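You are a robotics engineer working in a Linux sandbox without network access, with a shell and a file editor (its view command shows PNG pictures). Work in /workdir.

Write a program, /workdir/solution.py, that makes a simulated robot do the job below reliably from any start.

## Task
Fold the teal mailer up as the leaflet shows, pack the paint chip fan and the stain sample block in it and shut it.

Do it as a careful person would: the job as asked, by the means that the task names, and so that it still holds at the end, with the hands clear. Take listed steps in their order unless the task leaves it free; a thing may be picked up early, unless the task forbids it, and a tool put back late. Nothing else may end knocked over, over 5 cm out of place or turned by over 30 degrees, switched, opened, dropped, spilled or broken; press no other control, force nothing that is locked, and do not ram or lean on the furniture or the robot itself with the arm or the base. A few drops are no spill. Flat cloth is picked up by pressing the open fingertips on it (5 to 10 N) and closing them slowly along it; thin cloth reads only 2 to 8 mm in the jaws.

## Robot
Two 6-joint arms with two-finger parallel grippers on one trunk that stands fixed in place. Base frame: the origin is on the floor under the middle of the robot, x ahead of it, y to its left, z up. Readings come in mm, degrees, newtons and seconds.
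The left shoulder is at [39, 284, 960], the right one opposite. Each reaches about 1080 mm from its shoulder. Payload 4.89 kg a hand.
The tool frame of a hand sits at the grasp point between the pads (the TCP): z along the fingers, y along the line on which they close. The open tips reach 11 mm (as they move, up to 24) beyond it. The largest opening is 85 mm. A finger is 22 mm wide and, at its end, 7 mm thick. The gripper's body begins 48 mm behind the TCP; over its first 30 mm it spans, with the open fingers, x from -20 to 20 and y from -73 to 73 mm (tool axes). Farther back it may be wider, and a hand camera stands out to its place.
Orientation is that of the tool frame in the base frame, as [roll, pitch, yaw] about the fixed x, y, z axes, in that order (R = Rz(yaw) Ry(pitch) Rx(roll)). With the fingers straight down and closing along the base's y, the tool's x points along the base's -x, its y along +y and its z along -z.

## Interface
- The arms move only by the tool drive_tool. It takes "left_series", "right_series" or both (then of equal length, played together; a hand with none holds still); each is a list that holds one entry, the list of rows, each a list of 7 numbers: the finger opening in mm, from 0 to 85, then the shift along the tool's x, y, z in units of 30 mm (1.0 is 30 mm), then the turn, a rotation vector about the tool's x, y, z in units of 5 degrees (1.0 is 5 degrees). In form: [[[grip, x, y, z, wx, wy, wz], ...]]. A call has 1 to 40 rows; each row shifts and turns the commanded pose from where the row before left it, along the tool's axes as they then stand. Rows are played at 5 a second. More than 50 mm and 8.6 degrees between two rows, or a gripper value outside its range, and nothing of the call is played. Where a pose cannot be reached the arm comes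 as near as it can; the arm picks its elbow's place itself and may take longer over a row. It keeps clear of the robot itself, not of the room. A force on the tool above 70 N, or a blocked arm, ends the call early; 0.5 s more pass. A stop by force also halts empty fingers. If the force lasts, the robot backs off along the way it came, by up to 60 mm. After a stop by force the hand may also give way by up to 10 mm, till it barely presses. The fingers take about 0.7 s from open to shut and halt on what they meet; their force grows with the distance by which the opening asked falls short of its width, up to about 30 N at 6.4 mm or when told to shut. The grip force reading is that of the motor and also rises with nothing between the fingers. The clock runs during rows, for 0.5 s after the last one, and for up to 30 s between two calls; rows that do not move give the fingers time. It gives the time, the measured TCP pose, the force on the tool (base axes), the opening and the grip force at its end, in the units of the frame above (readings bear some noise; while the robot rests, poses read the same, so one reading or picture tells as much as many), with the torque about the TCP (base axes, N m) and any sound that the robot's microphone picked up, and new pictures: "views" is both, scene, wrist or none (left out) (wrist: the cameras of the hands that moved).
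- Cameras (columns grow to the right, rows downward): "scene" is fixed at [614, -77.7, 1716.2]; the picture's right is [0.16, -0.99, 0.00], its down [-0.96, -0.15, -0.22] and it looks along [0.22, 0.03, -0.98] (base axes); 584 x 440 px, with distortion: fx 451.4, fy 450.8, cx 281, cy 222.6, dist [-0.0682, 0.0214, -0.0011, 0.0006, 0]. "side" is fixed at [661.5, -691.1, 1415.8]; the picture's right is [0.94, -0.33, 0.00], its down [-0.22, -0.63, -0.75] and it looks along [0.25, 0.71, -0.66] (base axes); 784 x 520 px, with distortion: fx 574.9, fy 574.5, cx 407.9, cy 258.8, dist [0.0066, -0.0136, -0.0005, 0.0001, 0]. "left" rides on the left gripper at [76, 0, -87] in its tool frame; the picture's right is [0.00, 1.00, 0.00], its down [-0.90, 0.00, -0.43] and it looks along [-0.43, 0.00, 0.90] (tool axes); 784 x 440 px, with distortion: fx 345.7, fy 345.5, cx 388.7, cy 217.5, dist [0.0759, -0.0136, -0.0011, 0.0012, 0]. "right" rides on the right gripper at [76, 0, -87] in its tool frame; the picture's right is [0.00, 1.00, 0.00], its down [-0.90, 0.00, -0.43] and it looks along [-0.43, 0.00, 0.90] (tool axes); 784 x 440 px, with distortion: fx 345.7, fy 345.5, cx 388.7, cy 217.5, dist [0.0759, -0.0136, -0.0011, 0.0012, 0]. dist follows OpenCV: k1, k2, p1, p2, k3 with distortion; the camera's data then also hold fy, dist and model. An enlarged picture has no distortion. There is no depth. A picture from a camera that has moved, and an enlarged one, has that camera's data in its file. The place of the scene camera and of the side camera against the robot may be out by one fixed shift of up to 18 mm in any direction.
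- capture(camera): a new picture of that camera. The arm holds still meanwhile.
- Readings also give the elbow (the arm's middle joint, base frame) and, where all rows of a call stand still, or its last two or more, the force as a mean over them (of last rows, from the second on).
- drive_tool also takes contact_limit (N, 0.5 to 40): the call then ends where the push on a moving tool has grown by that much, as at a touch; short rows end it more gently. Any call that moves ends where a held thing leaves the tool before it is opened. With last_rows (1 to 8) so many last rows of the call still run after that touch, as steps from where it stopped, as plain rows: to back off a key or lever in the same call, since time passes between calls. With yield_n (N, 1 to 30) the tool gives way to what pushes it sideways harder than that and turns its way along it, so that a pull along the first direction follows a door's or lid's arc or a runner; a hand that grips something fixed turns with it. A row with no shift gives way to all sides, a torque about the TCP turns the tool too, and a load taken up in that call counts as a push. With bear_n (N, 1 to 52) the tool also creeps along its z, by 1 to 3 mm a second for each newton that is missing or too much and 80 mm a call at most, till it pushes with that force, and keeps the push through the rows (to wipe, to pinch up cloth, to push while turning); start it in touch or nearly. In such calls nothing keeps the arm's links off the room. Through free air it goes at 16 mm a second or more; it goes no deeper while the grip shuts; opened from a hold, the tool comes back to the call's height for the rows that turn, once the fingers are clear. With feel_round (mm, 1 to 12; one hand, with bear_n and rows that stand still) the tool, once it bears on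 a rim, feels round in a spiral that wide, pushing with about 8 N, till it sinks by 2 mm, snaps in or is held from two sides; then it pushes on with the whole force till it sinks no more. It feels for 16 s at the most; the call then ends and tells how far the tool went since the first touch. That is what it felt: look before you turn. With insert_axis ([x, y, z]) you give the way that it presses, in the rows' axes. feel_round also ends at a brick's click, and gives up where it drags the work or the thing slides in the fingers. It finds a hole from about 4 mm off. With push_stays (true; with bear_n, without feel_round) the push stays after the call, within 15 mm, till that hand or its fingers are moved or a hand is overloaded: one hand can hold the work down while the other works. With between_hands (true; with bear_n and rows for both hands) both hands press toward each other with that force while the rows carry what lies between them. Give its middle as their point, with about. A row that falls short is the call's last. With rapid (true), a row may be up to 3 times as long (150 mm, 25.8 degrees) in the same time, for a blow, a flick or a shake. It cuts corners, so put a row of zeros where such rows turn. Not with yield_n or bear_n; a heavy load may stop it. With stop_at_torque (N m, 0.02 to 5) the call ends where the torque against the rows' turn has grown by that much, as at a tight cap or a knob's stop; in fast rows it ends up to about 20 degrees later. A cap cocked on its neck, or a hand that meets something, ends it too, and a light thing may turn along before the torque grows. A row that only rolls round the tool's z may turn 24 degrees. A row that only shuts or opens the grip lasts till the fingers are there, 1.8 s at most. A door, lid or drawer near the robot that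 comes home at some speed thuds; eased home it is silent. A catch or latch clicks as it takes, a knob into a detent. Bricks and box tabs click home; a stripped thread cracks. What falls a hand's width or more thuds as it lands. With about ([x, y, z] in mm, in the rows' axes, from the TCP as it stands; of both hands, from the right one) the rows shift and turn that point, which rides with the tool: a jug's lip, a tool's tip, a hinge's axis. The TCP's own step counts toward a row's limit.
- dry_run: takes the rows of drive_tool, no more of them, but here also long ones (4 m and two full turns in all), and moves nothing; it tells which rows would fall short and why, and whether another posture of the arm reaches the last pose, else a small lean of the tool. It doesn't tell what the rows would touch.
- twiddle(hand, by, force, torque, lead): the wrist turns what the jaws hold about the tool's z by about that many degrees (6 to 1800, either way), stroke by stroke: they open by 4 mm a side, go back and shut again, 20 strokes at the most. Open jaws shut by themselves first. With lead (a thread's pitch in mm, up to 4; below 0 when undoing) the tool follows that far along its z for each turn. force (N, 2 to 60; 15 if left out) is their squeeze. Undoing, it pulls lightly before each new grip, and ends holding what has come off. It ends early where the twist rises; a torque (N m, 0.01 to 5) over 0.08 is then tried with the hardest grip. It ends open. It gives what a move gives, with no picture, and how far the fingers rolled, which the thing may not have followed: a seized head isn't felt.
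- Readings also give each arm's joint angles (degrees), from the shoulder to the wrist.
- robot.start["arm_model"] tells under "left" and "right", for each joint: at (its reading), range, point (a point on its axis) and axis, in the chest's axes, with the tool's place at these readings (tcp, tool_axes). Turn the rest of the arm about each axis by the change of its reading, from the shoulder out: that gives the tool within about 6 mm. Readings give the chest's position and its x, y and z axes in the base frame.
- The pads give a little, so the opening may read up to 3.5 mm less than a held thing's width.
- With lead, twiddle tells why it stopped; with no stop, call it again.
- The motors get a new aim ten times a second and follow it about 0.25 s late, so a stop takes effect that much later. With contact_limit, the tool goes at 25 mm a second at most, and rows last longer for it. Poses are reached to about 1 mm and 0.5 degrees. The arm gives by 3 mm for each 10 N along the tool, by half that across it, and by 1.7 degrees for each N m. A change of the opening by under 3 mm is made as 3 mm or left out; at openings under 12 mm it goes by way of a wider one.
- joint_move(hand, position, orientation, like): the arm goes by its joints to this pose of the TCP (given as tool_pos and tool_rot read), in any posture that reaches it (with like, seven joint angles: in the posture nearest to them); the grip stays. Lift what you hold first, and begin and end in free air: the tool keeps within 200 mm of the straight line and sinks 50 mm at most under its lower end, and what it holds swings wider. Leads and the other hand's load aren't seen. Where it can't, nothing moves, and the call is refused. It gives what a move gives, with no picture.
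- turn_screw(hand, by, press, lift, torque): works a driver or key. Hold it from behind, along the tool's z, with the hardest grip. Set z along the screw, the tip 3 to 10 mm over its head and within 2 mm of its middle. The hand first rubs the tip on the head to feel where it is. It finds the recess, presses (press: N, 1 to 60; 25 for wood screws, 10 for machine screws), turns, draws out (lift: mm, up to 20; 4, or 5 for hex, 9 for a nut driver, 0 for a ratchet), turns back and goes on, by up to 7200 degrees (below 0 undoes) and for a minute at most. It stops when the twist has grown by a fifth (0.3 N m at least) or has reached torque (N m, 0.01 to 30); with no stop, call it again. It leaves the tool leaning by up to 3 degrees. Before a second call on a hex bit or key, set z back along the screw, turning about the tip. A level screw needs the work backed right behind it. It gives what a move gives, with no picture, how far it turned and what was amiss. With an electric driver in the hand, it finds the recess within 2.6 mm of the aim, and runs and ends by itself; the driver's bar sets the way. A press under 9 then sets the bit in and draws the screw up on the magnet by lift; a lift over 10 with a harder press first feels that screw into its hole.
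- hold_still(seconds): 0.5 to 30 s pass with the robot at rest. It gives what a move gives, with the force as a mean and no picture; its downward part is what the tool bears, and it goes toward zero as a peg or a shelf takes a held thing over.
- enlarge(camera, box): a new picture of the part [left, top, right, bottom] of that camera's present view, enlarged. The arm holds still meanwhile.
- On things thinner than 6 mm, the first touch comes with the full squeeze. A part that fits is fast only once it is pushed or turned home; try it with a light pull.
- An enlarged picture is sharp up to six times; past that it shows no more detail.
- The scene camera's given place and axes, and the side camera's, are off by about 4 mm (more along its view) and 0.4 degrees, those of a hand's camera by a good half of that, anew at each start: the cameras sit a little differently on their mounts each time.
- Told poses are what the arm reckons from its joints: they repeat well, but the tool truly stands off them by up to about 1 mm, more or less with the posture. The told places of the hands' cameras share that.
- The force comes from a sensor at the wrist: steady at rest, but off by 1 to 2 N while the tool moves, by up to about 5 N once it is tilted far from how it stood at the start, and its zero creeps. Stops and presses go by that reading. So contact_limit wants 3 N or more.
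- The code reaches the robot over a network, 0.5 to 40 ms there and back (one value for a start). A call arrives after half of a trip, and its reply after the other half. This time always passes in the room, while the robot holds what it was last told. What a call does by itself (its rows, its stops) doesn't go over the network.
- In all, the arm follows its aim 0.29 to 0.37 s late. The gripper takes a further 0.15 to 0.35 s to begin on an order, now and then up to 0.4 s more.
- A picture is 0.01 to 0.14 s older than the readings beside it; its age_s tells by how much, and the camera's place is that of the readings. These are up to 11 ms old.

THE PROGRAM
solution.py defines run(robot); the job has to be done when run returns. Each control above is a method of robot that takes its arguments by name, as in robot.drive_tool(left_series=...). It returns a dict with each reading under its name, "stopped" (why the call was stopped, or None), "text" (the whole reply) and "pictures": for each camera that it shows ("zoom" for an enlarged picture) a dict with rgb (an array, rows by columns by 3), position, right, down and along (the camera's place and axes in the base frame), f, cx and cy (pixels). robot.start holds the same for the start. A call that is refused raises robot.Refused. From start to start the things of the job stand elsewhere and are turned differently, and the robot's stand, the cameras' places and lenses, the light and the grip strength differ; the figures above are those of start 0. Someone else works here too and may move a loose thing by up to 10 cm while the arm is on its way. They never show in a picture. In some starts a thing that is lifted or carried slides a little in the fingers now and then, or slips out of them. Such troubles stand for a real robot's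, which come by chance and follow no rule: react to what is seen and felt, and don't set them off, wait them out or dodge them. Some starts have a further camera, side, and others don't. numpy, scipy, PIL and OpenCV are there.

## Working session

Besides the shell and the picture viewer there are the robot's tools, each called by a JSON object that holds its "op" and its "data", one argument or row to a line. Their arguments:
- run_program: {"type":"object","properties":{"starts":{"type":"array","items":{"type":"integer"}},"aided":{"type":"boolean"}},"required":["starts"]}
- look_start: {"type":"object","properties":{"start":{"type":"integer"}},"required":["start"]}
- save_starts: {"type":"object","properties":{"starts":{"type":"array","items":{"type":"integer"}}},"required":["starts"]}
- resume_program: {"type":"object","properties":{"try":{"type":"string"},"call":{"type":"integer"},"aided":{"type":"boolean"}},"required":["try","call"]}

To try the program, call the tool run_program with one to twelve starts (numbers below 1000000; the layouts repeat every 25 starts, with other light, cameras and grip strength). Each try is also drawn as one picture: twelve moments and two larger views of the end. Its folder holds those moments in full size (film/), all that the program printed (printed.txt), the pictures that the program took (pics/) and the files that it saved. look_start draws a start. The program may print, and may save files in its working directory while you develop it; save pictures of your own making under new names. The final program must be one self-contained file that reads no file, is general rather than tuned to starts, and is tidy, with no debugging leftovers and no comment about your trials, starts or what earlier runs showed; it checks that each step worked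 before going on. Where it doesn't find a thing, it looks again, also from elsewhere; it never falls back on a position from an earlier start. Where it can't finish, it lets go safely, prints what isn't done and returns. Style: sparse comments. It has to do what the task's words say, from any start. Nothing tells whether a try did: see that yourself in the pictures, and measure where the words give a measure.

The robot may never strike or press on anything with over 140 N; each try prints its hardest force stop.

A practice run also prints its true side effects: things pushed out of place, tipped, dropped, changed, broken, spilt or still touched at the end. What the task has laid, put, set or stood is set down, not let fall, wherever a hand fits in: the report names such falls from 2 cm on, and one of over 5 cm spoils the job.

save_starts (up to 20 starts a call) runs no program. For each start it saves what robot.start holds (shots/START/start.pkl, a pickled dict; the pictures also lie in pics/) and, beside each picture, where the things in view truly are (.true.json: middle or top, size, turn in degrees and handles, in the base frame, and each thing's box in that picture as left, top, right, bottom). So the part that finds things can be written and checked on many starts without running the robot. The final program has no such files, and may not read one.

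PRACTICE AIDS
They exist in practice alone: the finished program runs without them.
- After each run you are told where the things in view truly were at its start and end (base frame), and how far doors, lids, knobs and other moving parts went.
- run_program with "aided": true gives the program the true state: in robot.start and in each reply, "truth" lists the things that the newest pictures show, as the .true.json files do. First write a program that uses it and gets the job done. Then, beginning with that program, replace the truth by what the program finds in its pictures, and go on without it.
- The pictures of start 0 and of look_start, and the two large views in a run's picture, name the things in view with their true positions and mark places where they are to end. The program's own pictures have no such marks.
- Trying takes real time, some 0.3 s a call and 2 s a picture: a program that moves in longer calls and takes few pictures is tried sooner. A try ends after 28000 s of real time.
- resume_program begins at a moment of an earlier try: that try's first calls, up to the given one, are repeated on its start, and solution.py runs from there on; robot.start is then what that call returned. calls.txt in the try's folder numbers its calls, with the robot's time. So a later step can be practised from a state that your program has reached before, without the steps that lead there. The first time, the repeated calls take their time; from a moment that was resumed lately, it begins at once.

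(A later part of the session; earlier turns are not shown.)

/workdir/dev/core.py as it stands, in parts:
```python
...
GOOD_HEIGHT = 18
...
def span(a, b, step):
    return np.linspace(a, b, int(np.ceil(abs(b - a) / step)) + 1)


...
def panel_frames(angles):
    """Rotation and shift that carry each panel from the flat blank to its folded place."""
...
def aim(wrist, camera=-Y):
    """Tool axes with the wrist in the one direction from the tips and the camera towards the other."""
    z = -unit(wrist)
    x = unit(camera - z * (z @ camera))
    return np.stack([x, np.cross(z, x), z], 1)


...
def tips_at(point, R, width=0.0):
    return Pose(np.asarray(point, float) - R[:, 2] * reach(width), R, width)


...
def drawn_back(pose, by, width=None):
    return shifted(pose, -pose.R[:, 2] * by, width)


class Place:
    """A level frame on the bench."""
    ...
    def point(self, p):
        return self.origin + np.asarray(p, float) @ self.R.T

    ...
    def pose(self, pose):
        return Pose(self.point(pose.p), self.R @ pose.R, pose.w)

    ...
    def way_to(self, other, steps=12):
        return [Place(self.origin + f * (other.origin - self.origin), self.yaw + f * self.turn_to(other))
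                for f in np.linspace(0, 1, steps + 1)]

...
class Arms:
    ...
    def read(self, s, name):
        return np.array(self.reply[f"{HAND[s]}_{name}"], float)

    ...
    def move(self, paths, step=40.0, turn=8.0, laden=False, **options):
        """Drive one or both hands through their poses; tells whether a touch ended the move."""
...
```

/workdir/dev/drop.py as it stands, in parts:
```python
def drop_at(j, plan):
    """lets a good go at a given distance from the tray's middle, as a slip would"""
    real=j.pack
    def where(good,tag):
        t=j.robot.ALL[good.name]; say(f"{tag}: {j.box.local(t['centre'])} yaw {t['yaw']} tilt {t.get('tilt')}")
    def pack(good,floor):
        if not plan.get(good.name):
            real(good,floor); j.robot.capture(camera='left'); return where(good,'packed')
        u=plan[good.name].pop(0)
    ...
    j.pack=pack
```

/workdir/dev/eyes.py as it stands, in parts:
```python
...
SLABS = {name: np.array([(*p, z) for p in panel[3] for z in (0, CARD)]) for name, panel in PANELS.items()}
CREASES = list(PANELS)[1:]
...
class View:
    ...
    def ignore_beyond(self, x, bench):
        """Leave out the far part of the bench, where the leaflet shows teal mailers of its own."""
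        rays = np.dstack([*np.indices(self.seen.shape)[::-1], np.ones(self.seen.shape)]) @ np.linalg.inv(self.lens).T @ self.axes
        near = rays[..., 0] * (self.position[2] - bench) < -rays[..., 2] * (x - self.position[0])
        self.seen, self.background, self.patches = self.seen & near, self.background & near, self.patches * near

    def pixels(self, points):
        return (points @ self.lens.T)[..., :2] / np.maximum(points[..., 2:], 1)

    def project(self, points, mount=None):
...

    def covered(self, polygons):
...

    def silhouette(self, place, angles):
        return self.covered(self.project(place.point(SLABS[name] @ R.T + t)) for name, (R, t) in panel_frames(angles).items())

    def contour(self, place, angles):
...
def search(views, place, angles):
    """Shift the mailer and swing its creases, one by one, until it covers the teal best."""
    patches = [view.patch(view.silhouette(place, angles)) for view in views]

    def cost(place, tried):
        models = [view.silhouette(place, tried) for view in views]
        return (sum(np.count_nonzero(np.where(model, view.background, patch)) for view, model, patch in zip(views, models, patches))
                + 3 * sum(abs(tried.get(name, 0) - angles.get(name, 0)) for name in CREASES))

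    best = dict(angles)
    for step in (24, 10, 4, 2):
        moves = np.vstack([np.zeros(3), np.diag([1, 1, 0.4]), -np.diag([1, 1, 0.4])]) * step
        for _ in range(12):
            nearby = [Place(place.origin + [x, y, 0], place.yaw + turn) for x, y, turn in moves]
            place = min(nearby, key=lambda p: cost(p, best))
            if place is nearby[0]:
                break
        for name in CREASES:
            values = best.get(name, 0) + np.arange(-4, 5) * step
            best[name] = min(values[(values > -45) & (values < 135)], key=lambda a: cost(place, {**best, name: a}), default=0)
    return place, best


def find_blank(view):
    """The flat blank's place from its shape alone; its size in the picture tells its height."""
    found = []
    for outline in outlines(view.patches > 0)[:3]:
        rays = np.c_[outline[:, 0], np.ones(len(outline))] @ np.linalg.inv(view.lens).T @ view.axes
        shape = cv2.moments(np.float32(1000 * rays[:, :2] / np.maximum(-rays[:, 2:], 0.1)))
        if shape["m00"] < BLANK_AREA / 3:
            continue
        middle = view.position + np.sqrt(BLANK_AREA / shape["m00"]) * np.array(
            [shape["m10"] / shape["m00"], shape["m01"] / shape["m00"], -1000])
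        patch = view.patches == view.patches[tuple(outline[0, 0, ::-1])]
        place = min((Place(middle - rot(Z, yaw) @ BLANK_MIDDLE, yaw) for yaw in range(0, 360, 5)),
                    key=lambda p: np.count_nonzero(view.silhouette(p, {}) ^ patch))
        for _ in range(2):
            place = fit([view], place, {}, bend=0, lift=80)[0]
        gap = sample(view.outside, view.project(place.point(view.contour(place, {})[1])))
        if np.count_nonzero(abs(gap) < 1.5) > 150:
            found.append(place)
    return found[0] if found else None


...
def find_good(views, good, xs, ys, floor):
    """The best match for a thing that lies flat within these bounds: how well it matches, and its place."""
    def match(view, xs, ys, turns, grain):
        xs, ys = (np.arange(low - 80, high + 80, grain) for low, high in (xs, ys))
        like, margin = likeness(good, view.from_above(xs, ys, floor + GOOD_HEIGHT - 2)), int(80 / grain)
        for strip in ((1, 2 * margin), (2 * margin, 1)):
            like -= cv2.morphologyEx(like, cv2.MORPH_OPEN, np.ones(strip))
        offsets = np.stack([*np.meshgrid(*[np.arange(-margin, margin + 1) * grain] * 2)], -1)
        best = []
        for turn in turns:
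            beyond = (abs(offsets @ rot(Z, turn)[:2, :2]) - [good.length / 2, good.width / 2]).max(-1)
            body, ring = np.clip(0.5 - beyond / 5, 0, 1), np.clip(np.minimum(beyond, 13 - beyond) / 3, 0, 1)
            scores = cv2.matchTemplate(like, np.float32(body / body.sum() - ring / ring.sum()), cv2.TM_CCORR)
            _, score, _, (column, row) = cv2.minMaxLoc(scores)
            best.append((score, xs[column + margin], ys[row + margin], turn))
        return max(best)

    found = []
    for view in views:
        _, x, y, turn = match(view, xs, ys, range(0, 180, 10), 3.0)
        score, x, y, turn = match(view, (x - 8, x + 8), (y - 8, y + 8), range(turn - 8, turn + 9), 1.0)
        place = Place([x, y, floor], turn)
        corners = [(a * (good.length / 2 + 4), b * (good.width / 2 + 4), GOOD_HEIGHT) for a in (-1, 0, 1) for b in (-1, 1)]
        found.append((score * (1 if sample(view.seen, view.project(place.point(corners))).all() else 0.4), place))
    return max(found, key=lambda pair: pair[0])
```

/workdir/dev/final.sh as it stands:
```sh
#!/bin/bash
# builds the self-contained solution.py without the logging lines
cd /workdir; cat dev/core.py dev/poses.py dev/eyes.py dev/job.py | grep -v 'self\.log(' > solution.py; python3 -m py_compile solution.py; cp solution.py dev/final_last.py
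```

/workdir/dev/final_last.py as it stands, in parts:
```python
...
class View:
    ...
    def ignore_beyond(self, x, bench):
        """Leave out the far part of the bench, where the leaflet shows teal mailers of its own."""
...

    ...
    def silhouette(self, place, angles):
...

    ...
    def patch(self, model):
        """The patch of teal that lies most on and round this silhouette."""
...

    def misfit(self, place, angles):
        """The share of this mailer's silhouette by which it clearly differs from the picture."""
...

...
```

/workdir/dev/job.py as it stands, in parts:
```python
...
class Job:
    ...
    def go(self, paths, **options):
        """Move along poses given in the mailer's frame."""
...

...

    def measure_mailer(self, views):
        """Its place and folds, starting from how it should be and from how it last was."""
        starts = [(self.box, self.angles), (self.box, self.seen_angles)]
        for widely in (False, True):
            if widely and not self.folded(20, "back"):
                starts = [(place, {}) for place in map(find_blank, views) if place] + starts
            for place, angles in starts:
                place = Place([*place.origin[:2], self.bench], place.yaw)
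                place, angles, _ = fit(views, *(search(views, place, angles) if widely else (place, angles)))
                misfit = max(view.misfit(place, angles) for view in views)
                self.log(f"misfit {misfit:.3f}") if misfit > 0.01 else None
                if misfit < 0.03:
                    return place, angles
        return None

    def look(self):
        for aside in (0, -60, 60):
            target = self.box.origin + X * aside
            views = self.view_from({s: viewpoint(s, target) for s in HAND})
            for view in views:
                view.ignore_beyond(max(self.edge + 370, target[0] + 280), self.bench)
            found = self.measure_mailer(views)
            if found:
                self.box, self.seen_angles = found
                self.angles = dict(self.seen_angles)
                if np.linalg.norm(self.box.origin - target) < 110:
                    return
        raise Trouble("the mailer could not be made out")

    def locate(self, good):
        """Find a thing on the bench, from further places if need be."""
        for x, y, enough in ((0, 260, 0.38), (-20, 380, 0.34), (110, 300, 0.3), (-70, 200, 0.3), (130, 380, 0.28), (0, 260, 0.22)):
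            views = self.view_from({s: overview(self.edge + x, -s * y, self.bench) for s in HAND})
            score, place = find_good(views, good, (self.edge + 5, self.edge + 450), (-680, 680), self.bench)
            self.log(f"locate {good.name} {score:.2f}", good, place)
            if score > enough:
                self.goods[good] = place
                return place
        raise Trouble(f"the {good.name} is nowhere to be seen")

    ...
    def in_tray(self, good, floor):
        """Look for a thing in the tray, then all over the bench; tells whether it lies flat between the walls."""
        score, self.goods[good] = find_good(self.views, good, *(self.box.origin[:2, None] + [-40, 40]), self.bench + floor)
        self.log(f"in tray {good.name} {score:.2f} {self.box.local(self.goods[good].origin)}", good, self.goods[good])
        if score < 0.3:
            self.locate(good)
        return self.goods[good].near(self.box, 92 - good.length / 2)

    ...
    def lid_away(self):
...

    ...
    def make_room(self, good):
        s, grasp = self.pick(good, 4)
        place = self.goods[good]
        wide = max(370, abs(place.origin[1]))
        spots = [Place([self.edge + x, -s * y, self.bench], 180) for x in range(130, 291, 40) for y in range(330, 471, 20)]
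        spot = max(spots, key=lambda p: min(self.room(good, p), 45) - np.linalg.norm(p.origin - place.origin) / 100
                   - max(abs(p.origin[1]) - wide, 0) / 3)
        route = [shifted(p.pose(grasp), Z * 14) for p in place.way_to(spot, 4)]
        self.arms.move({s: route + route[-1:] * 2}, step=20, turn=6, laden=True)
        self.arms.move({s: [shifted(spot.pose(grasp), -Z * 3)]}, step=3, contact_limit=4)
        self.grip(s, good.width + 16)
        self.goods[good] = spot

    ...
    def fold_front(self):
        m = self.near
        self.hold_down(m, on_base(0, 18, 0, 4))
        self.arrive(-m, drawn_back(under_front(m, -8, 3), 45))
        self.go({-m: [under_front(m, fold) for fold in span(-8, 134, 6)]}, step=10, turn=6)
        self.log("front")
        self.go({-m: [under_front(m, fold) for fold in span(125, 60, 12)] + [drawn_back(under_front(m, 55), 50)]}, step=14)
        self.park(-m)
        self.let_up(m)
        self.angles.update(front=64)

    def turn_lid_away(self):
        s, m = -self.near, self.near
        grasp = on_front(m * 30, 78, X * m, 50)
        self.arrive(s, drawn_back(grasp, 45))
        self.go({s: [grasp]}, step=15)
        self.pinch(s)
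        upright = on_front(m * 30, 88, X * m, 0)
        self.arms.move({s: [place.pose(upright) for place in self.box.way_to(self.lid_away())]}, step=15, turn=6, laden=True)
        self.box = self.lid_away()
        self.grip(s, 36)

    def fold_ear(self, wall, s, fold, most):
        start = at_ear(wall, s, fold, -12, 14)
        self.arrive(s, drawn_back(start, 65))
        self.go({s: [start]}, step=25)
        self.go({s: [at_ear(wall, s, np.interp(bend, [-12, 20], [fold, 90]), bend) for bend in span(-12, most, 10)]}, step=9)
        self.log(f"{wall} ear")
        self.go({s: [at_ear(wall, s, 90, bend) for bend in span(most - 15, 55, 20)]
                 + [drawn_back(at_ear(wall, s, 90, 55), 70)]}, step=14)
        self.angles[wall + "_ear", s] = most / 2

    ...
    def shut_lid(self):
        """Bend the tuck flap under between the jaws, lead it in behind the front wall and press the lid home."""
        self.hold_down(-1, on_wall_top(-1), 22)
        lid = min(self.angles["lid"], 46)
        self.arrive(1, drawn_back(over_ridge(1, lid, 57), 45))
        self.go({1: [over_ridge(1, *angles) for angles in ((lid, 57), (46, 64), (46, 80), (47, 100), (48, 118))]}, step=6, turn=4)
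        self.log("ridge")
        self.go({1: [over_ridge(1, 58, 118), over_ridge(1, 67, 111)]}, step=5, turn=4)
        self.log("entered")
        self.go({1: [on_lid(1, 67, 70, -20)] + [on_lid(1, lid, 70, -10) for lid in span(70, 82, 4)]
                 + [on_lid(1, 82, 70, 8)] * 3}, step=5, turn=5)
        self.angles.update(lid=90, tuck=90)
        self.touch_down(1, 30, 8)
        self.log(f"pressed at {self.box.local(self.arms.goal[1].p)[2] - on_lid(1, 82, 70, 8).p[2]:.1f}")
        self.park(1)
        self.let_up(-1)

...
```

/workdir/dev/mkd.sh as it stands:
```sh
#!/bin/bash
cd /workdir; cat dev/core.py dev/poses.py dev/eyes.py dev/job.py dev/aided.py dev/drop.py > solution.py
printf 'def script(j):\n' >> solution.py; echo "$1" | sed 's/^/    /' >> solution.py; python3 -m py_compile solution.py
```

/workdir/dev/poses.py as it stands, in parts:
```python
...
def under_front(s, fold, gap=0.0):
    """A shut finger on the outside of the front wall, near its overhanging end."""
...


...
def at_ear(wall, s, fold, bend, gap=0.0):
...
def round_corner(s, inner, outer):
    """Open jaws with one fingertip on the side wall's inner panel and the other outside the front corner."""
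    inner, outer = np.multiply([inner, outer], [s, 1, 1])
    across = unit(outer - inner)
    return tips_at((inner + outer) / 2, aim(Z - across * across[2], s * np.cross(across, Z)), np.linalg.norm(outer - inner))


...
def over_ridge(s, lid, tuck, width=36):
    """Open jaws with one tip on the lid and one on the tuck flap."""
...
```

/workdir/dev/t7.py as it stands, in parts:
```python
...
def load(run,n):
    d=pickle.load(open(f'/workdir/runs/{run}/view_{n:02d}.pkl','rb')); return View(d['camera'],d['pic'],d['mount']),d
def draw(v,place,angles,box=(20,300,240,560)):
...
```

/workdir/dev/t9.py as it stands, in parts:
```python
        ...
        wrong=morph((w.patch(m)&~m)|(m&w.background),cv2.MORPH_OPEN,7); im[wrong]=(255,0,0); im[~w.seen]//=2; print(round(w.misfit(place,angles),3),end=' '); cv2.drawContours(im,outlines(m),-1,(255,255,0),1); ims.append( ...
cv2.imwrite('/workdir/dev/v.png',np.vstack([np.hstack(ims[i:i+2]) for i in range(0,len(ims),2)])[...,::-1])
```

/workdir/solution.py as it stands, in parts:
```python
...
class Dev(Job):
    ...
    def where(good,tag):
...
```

```bash
cd /workdir; grep misfit runs/065_start122/log.txt | cut -c1-30 | uniq | tail -8; cat dev/t8.py; ls runs/065_start122 | grep view | tail -7; ls runs/065_start122/pics | grep png | tail -6
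```

```text
[182 t472] misfit 0.039|[0 0] 
[185 t477] misfit 0.031|[0 0] 
[188 t482] misfit 0.024|[0 0] 
[235 t582] misfit 0.052|[ 0 -1
[238 t587] misfit 0.095|[ 0 -1
[241 t592] misfit 0.059|[ 0 -1
[241 t592] misfit 0.060|[ 0 -1
import glob,os,sys
from multiprocessing import Pool
exec(open('/workdir/dev/t7.py').read().split("if __name__")[0])
def one(run):
    caps=[int(l.split()[0]) for l in open(f'/workdir/runs/{run}/calls.txt') if 'capture' in l]; o=[]; empty=0
    for f in sorted(glob.glob(f'/workdir/runs/{run}/state_*')):
        c=int(f[-7:-4]); i=caps.index(c)+1; s=pickle.load(open(f,'rb')); vs=[load(run,n)[0] for n in(i-1,i)]
        empty+=sum(v.background.mean()<0.3 for v in vs)
        m=max(v.misfit(Place(*s['box']),s['angles']) for v in vs)
        if m>0.006:o.append(f'{c}:{m:.3f}')
    return f'{run} empty {empty} '+' '.join(o)
with Pool(4) as p: print('\n'.join(p.map(one,sys.argv[1:])))
view_16.pkl
view_17.pkl
view_18.pkl
view_19.pkl
view_20.pkl
view_21.pkl
view_22.pkl
278_right.png
279_left.png
281_right.png
282_left.png
284_right.png
285_left.png
```

```bash
cd /workdir; sed -n 1,25p dev/t7.py | cut -c1-220; cat > dev/t10.py <<'E'
exec(open('/workdir/dev/t7.py').read().split("if __name__")[0])
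import sys
from PIL import Image
run=sys.argv[1]; tiles=[]
for n in map(int,sys.argv[2:]):
    v=load(run,n)[0]; d=pickle.load(open(f'/workdir/runs/{run}/view_{n:02d}.pkl','rb'))
    place=Place(*d['box']); v.ignore_beyond(d['edge']+370,d['bench']); model=v.silhouette(place,d['angles'])
    im=np.clip(v.rgb,0,255).astype(np.uint8).copy(); im[v.patch(model)&~model]=(255,0,0); im[model&v.background]=(255,255,0)
    print(n,round(v.misfit(place,d['angles']),3)); ys,xs=np.nonzero(model); cy,cx=int(ys.mean()),int(xs.mean())
    tiles.append(np.pad(im,((200,200),(200,200),(0,0)))[cy+50:cy+350,cx+50:cx+350])
Image.fromarray(np.hstack(tiles)).save('/workdir/dev/v.png')
E
python3 dev/t10.py 065_start122 17 18 19 20
```

```text
import pickle,sys
for f in('core','poses','eyes'): exec(open(f'/workdir/dev/{f}.py').read())
def load(run,n):
    d=pickle.load(open(f'/workdir/runs/{run}/view_{n:02d}.pkl','rb')); return View(d['camera'],d['pic'],d['mount']),d
def draw(v,place,angles,box=(20,300,240,560)):
    im=np.clip(v.rgb,0,255).astype(np.uint8).copy(); m=v.silhouette(place,angles)
    im[v.background]=im[v.background]//2+np.uint8([100,0,0])
    cv2.drawContours(im,outlines(m),-1,(255,255,0),1); return im[box[0]:box[1],box[2]:box[3]]
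if __name__=='__main__':
    (a,d),(b,_)=load('057_start10',46),load('057_start10',47)
    print({k:round(v) for k,v in d['angles'].items() if isinstance(k,str)})
    place,angles,_=fit([a,b],Place(*d['box']),d['angles'])
    print({k:round(v) for k,v in angles.items() if isinstance(k,str)},[v.misfit(place,angles) for v in(a,b)])
    s=pickle.load(open('runs/057_start10/state_262.pkl','rb')); p=Place(*s['box']); print([v.misfit(p,s['angles']) for v in(a,b)],{k:round(v) for k,v in s['angles'].items()})
    cv2.imwrite('dev/v.png',np.hstack([draw(v,p,s['angles']) for v in(a,b)])[...,::-1])
17 0.053
18 0.0
19 0.094
20 0.0
```

View /workdir/dev/v.png

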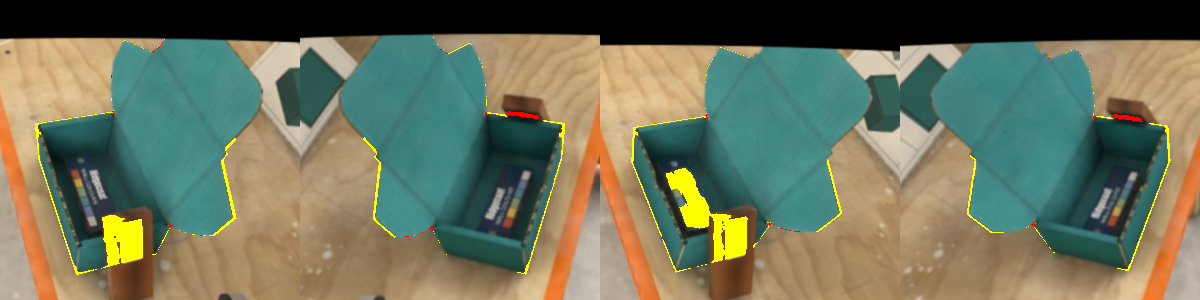

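```bash
cd /workdir; python3 - <<'E'
p='dev/job.py'; s=open(p).read()
s=s.replace("def measure_mailer(self, views):","def measure_mailer(self, views, allowed):").replace("                if misfit < 0.03:\n","                if misfit < allowed:\n")
s=s.replace('''    def look(self):
        for aside in (0, -60, 60):
''','''    def look(self):
        """Measure the mailer, from further places if need be; the last look allows for a thing that hides a part."""
        for aside, allowed in ((0, 0.03), (-60, 0.03), (60, 0.03), (0, 0.1)):
''').replace("self.measure_mailer(views)","self.measure_mailer(views, allowed)")
open(p,'w').write(s)
E
grep -E "== " runs/065_start122/log.txt | cut -c1-50 | tail -1
dev/mkd.sh "resume(j,'065_start122',217,'pack the stain'); j.stop='fold the tuck'; j.limit=4; drop_at(j,{BLOCK.name:[108,40]}); j.do()"
```

```text
[217 t543] == pack the paint chip fan (off [0 3] 0
```

{"op": "resume_program", "data": {
  "try": "065_start122",
  "call": 217,
  "aided": true
}}

```text
start 122: the program ran to its end; ended at 708 s after 68 calls; force stops 0; side effects: stain sample block was let fall 3 cm into its place; picture: runs/066_start122/film.png
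truly, at the start (base frame, mm): teal mailer middle [814.0, 236.0, 723.0], turned -52.0 degrees; paint chip fan middle [725.0, 543.0, 731.0], turned 0.0 degrees; teal mailer inside top [817.0, 238.0, 725.0], turned -52.0 degrees; stain sample block middle [830.0, -197.0, 731.0], turned 59.0 degrees; teal mailer right front ear middle [820.0, 97.0, 723.0], turned to -0.0 degrees (shut 90.0, open 0.0); teal mailer left inner wall middle [694.0, 388.0, 723.0], turned to -0.0 degrees (shut 90.0, open 0.0); teal mailer left wall top middle [715.0, 361.0, 723.0], turned to -0.0 degrees (shut 90.0, open 0.0); teal mailer left front ear middle [680.0, 274.0, 723.0], turned to -0.0 degrees (shut 90.0, open 0.0); teal mailer front wall middle [749.0, 184.0, 723.0], turned to 0.0 degrees (shut 90.0, open 0.0); teal mailer left outer wall middle [736.0, 334.0, 723.0], turned to -0.0 degrees (shut 90.0, open 0.0); teal mailer left back ear middle [808.0, 375.0, 723.0], turned to 0.0 degrees (shut 90.0, open 0.0); teal mailer right outer wall middle [891.0, 138.0, 723.0], turned to -0.0 degrees (shut 90.0, open 0.0); teal mailer right wall top middle [913.0, 110.0, 723.0], turned to -0.0 degrees (shut 90.0, open 0.0); teal mailer right inner wall middle [934.0, 84.0, 723.0], turned to -0.0 degrees (shut 90.0, open 0.0); teal mailer left lid wing middle [878.0, 420.0, 723.0], turned to 0.0 degrees (shut 90.0, open 0.0)
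truly, at the end (base frame, mm): teal mailer middle [667.0, 0.0, 723.0], turned -90.0 degrees; paint chip fan middle [664.0, 10.0, 734.0], turned -90.0 degrees; teal mailer inside top [671.0, 0.0, 725.0], turned -90.0 degrees; stain sample block middle [667.0, -25.0, 751.0], turned 91.0 degrees; teal mailer left lid wing middle [703.0, 84.0, 840.0], turned to 87.2 degrees (shut 90.0, open 0.0); teal mailer right lid wing middle [703.0, -82.0, 840.0], turned to 88.5 degrees (shut 90.0, open 0.0); teal mailer left wall top middle [667.0, 91.0, 786.0], turned to 93.3 degrees (shut 90.0, open 0.0); teal mailer right wall top middle [667.0, -90.0, 786.0], turned to 92.6 degrees (shut 90.0, open 0.0); teal mailer left outer wall middle [667.0, 94.0, 755.0], turned to 89.6 degrees (shut 90.0, open 0.0); teal mailer left inner wall middle [667.0, 87.0, 755.0], turned to 86.0 degrees (shut 90.0, open 0.0); teal mailer right outer wall middle [667.0, -93.0, 755.0], turned to 89.6 degrees (shut 90.0, open 0.0); teal mailer tuck flap middle [739.0, 0.0, 912.0], turned to 1.5 degrees (shut 90.0, open 0.0); teal mailer right inner wall middle [667.0, -86.0, 756.0], turned to 86.7 degrees (shut 90.0, open 0.0); teal mailer lid middle [726.0, 0.0, 836.0], turned to -11.0 degrees (shut 90.0, open 0.0); teal mailer front wall middle [615.0, 0.0, 755.0], turned to 89.4 degrees (shut 90.0, open 0.0); teal mailer back wall middle [718.0, 0.0, 755.0], turned to 91.1 degrees (shut 90.0, open 0.0)
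truly, parts that move: teal mailer right front ear turns from 90 (shut) to 0 (open) degrees: -0 at the start, -0 to 89.4 on the way, 89.4 at the end; teal mailer left inner wall turns from 90 (shut) to 0 (open) degrees: -0 at the start, -0 to 86 on the way, 86 at the end; teal mailer left wall top turns from 90 (shut) to 0 (open) degrees: -0 at the start, -0 to 93.4 on the way, 93.3 at the end; teal mailer left front ear turns from 90 (shut) to 0 (open) degrees: -0 at the start, -0 to 89.4 on the way, 89.4 at the end; teal mailer front wall turns from 90 (shut) to 0 (open) degrees: 0 at the start, 0 to 89.4 on the way, 89.4 at the end; teal mailer left outer wall turns from 90 (shut) to 0 (open) degrees: -0 at the start, -0 to 89.6 on the way, 89.6 at the end; teal mailer left back ear turns from 90 (shut) to 0 (open) degrees: 0 at the start, 0 to 89.5 on the way, 89.5 at the end; teal mailer right outer wall turns from 90 (shut) to 0 (open) degrees: -0 at the start, -0 to 89.6 on the way, 89.6 at the end
TROUBLE fold the left wing stop
```

```bash
cd /workdir; cat runs/$(ls runs | tail -1)/log.txt | cut -c1-110 | grep -vE "went|misfit|closely|pinch|placed" | head -40
```

```text
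dropped at 108: [113.8  -3.5  51.7] yaw 90.0 tilt 57
[229 t569] trouble slip|[ 0 -1] 0 L=-20
[244 t597] == pack the stain sample block (off [0 0] 0; lBE~82/89)|[0 0] -0 L=-20
[244 t597] in tray stain sample block 0.21 [50.  -1.  20.7] err [64. -2.] 60
[247 t602] locate stain sample block 0.58 err [ 16. -13.] -17
dropped at 40: [24.8  0.6 29.6] yaw 90.0 tilt 0
[255 t623] trouble slip|[-1  0] 1 L=-20
[261 t633] == pack the stain sample block (off [-1  0] -0; )|[ 0 -1] 1 L=-20
[261 t633] in tray stain sample block 0.64 [22.   1.  20.7] err [ 4. -1.] 0
[267 t655] wing|[ 0 -5] -0 L=-5 rW=172
[273 t671] == fold the right wing (off [ 0 -4] -0; )|[0 0] 0 L=-12
[279 t692] wing|[ 0 -4] 0 L=-5 T=4 lW=171
[285 t708] == fold the left wing (off [ 0 -3] -0; )|[0 0] 0 L=-11 lW=87
TROUBLE fold the left wing stop
```

```bash
cd /workdir
python3 - <<'E'
def sub(p,pairs):
    s=open(p).read()
    for a,b in pairs:
        assert s.count(a)==1,(p,a)
        s=s.replace(a,b)
    open(p,'w').write(s)
sub('dev/poses.py',[('''    return tips_at((inner + outer) / 2, aim(Z - across * across[2], s * np.cross(across, Z)), np.linalg.norm(outer - inner))
''','''    R = aim(Z - across * across[2], s * np.cross(across, Z))
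    return tips_at((inner + outer) / 2, R, np.linalg.norm(outer - inner))
''')])
sub('dev/eyes.py',[('''        rays = np.dstack([*np.indices(self.seen.shape)[::-1], np.ones(self.seen.shape)]) @ np.linalg.inv(self.lens).T @ self.axes
''','''        rays = self.rays(np.dstack(np.indices(self.seen.shape)[::-1]))
'''),
('''    def pixels(self, points):
''','''    def rays(self, pixels):
        return np.insert(pixels, 2, 1, axis=-1) @ np.linalg.inv(self.lens).T @ self.axes

    def pixels(self, points):
'''),
('''        rays = np.c_[outline[:, 0], np.ones(len(outline))] @ np.linalg.inv(view.lens).T @ view.axes
''','''        rays = view.rays(outline[:, 0])
'''),
('''        return self.covered(self.project(place.point(SLABS[name] @ R.T + t)) for name, (R, t) in panel_frames(angles).items())
''','''        slabs = [SLABS[name] @ R.T + t for name, (R, t) in panel_frames(angles).items()]
        return self.covered(self.project(place.point(slab)) for slab in slabs)
'''),
('''        models = [view.silhouette(place, tried) for view in views]
        return (sum(np.count_nonzero(np.where(model, view.background, patch)) for view, model, patch in zip(views, models, patches))
                + 3 * sum(abs(tried.get(name, 0) - angles.get(name, 0)) for name in CREASES))
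''','''        wrong = sum(np.count_nonzero(np.where(view.silhouette(place, tried), view.background, patch))
                    for view, patch in zip(views, patches))
        return wrong + 3 * sum(abs(tried.get(name, 0) - angles.get(name, 0)) for name in CREASES)
'''),
('''            best[name] = min(values[(values > -45) & (values < 135)], key=lambda a: cost(place, {**best, name: a}), default=0)
''','''            values = values[(values > -45) & (values < 135)]
            best[name] = min(values, key=lambda a: cost(place, {**best, name: a}), default=0)
'''),
('''        corners = [(a * (good.length / 2 + 4), b * (good.width / 2 + 4), GOOD_HEIGHT) for a in (-1, 0, 1) for b in (-1, 1)]
''','''        corners = [(a * (good.length / 2 + 4), b * (good.width / 2 + 4), GOOD_HEIGHT)
                   for a in (-1, 0, 1) for b in (-1, 1)]
''')])
sub('dev/job.py',[('''        for x, y, enough in ((0, 260, 0.38), (-20, 380, 0.34), (110, 300, 0.3), (-70, 200, 0.3), (130, 380, 0.28), (0, 260, 0.22)):
''','''        for x, y, enough in ((0, 260, 0.38), (-20, 380, 0.34), (110, 300, 0.3),
                             (-70, 200, 0.3), (130, 380, 0.28), (0, 260, 0.22)):
'''),
('''        spots = [Place([self.edge + x, -s * y, self.bench], 180) for x in range(130, 291, 40) for y in range(330, 471, 20)]
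''','''        spots = [Place([self.edge + x, -s * y, self.bench], 180)
                 for x in range(130, 291, 40) for y in range(330, 471, 20)]
'''),
('''        self.go({-m: [under_front(m, fold) for fold in span(125, 60, 12)] + [drawn_back(under_front(m, 55), 50)]}, step=14)
''','''        self.go({-m: [under_front(m, fold) for fold in span(125, 60, 12)]
                 + [drawn_back(under_front(m, 55), 50)]}, step=14)
'''),
('''        self.arms.move({s: [place.pose(upright) for place in self.box.way_to(self.lid_away())]}, step=15, turn=6, laden=True)
''','''        route = [place.pose(upright) for place in self.box.way_to(self.lid_away())]
        self.arms.move({s: route}, step=15, turn=6, laden=True)
'''),
('''        self.go({s: [at_ear(wall, s, np.interp(bend, [-12, 20], [fold, 90]), bend) for bend in span(-12, most, 10)]}, step=9)
''','''        push = [at_ear(wall, s, np.interp(bend, [-12, 20], [fold, 90]), bend) for bend in span(-12, most, 10)]
        self.go({s: push}, step=9)
'''),
('''        self.go({1: [over_ridge(1, *angles) for angles in ((lid, 57), (46, 64), (46, 80), (47, 100), (48, 118))]}, step=6, turn=4)
''','''        bending = ((lid, 57), (46, 64), (46, 80), (47, 100), (48, 118))
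        self.go({1: [over_ridge(1, *angles) for angles in bending]}, step=6, turn=4)
'''),
('''        score, self.goods[good] = find_good(self.views, good, *(self.box.origin[:2, None] + [-40, 40]), self.bench + floor)
''','''        bounds = self.box.origin[:2, None] + [-40, 40]
        score, self.goods[good] = find_good(self.views, good, *bounds, self.bench + floor)
''')])
s=open('dev/core.py').read()
if not s.startswith('"""'):
    open('dev/core.py','w').write('''"""Fold the teal mailer, pack the paint chip fan and the stain sample block in it, and shut it.

A model of the card's panels is fitted to the hand cameras' pictures after every step; all grips and pushes
are given on that model. The blank is worked at the bench's edge, where a finger can get under its flaps.
"""
'''+s)
E
dev/final.sh; awk 'length>122 {print NR": "length}' solution.py; python3 dev/t8.py 060_start103 060_start114; python3 - <<'E'
exec(open('/workdir/dev/t7.py').read().split("if __name__")[0])
v,d=load('060_start103',1); p=find_blank(v); print(d['camera'],p.origin,p.yaw)
E
```

```text
060_start103 empty 0 
060_start114 empty 0 
scene [789.07507225 -38.55021758 707.5778149 ] 212.63878449610243
```

```bash
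cd /workdir; md5sum solution.py
```

```text
391e795b0ff1cd5ce6d562419c7087a3  solution.py
```

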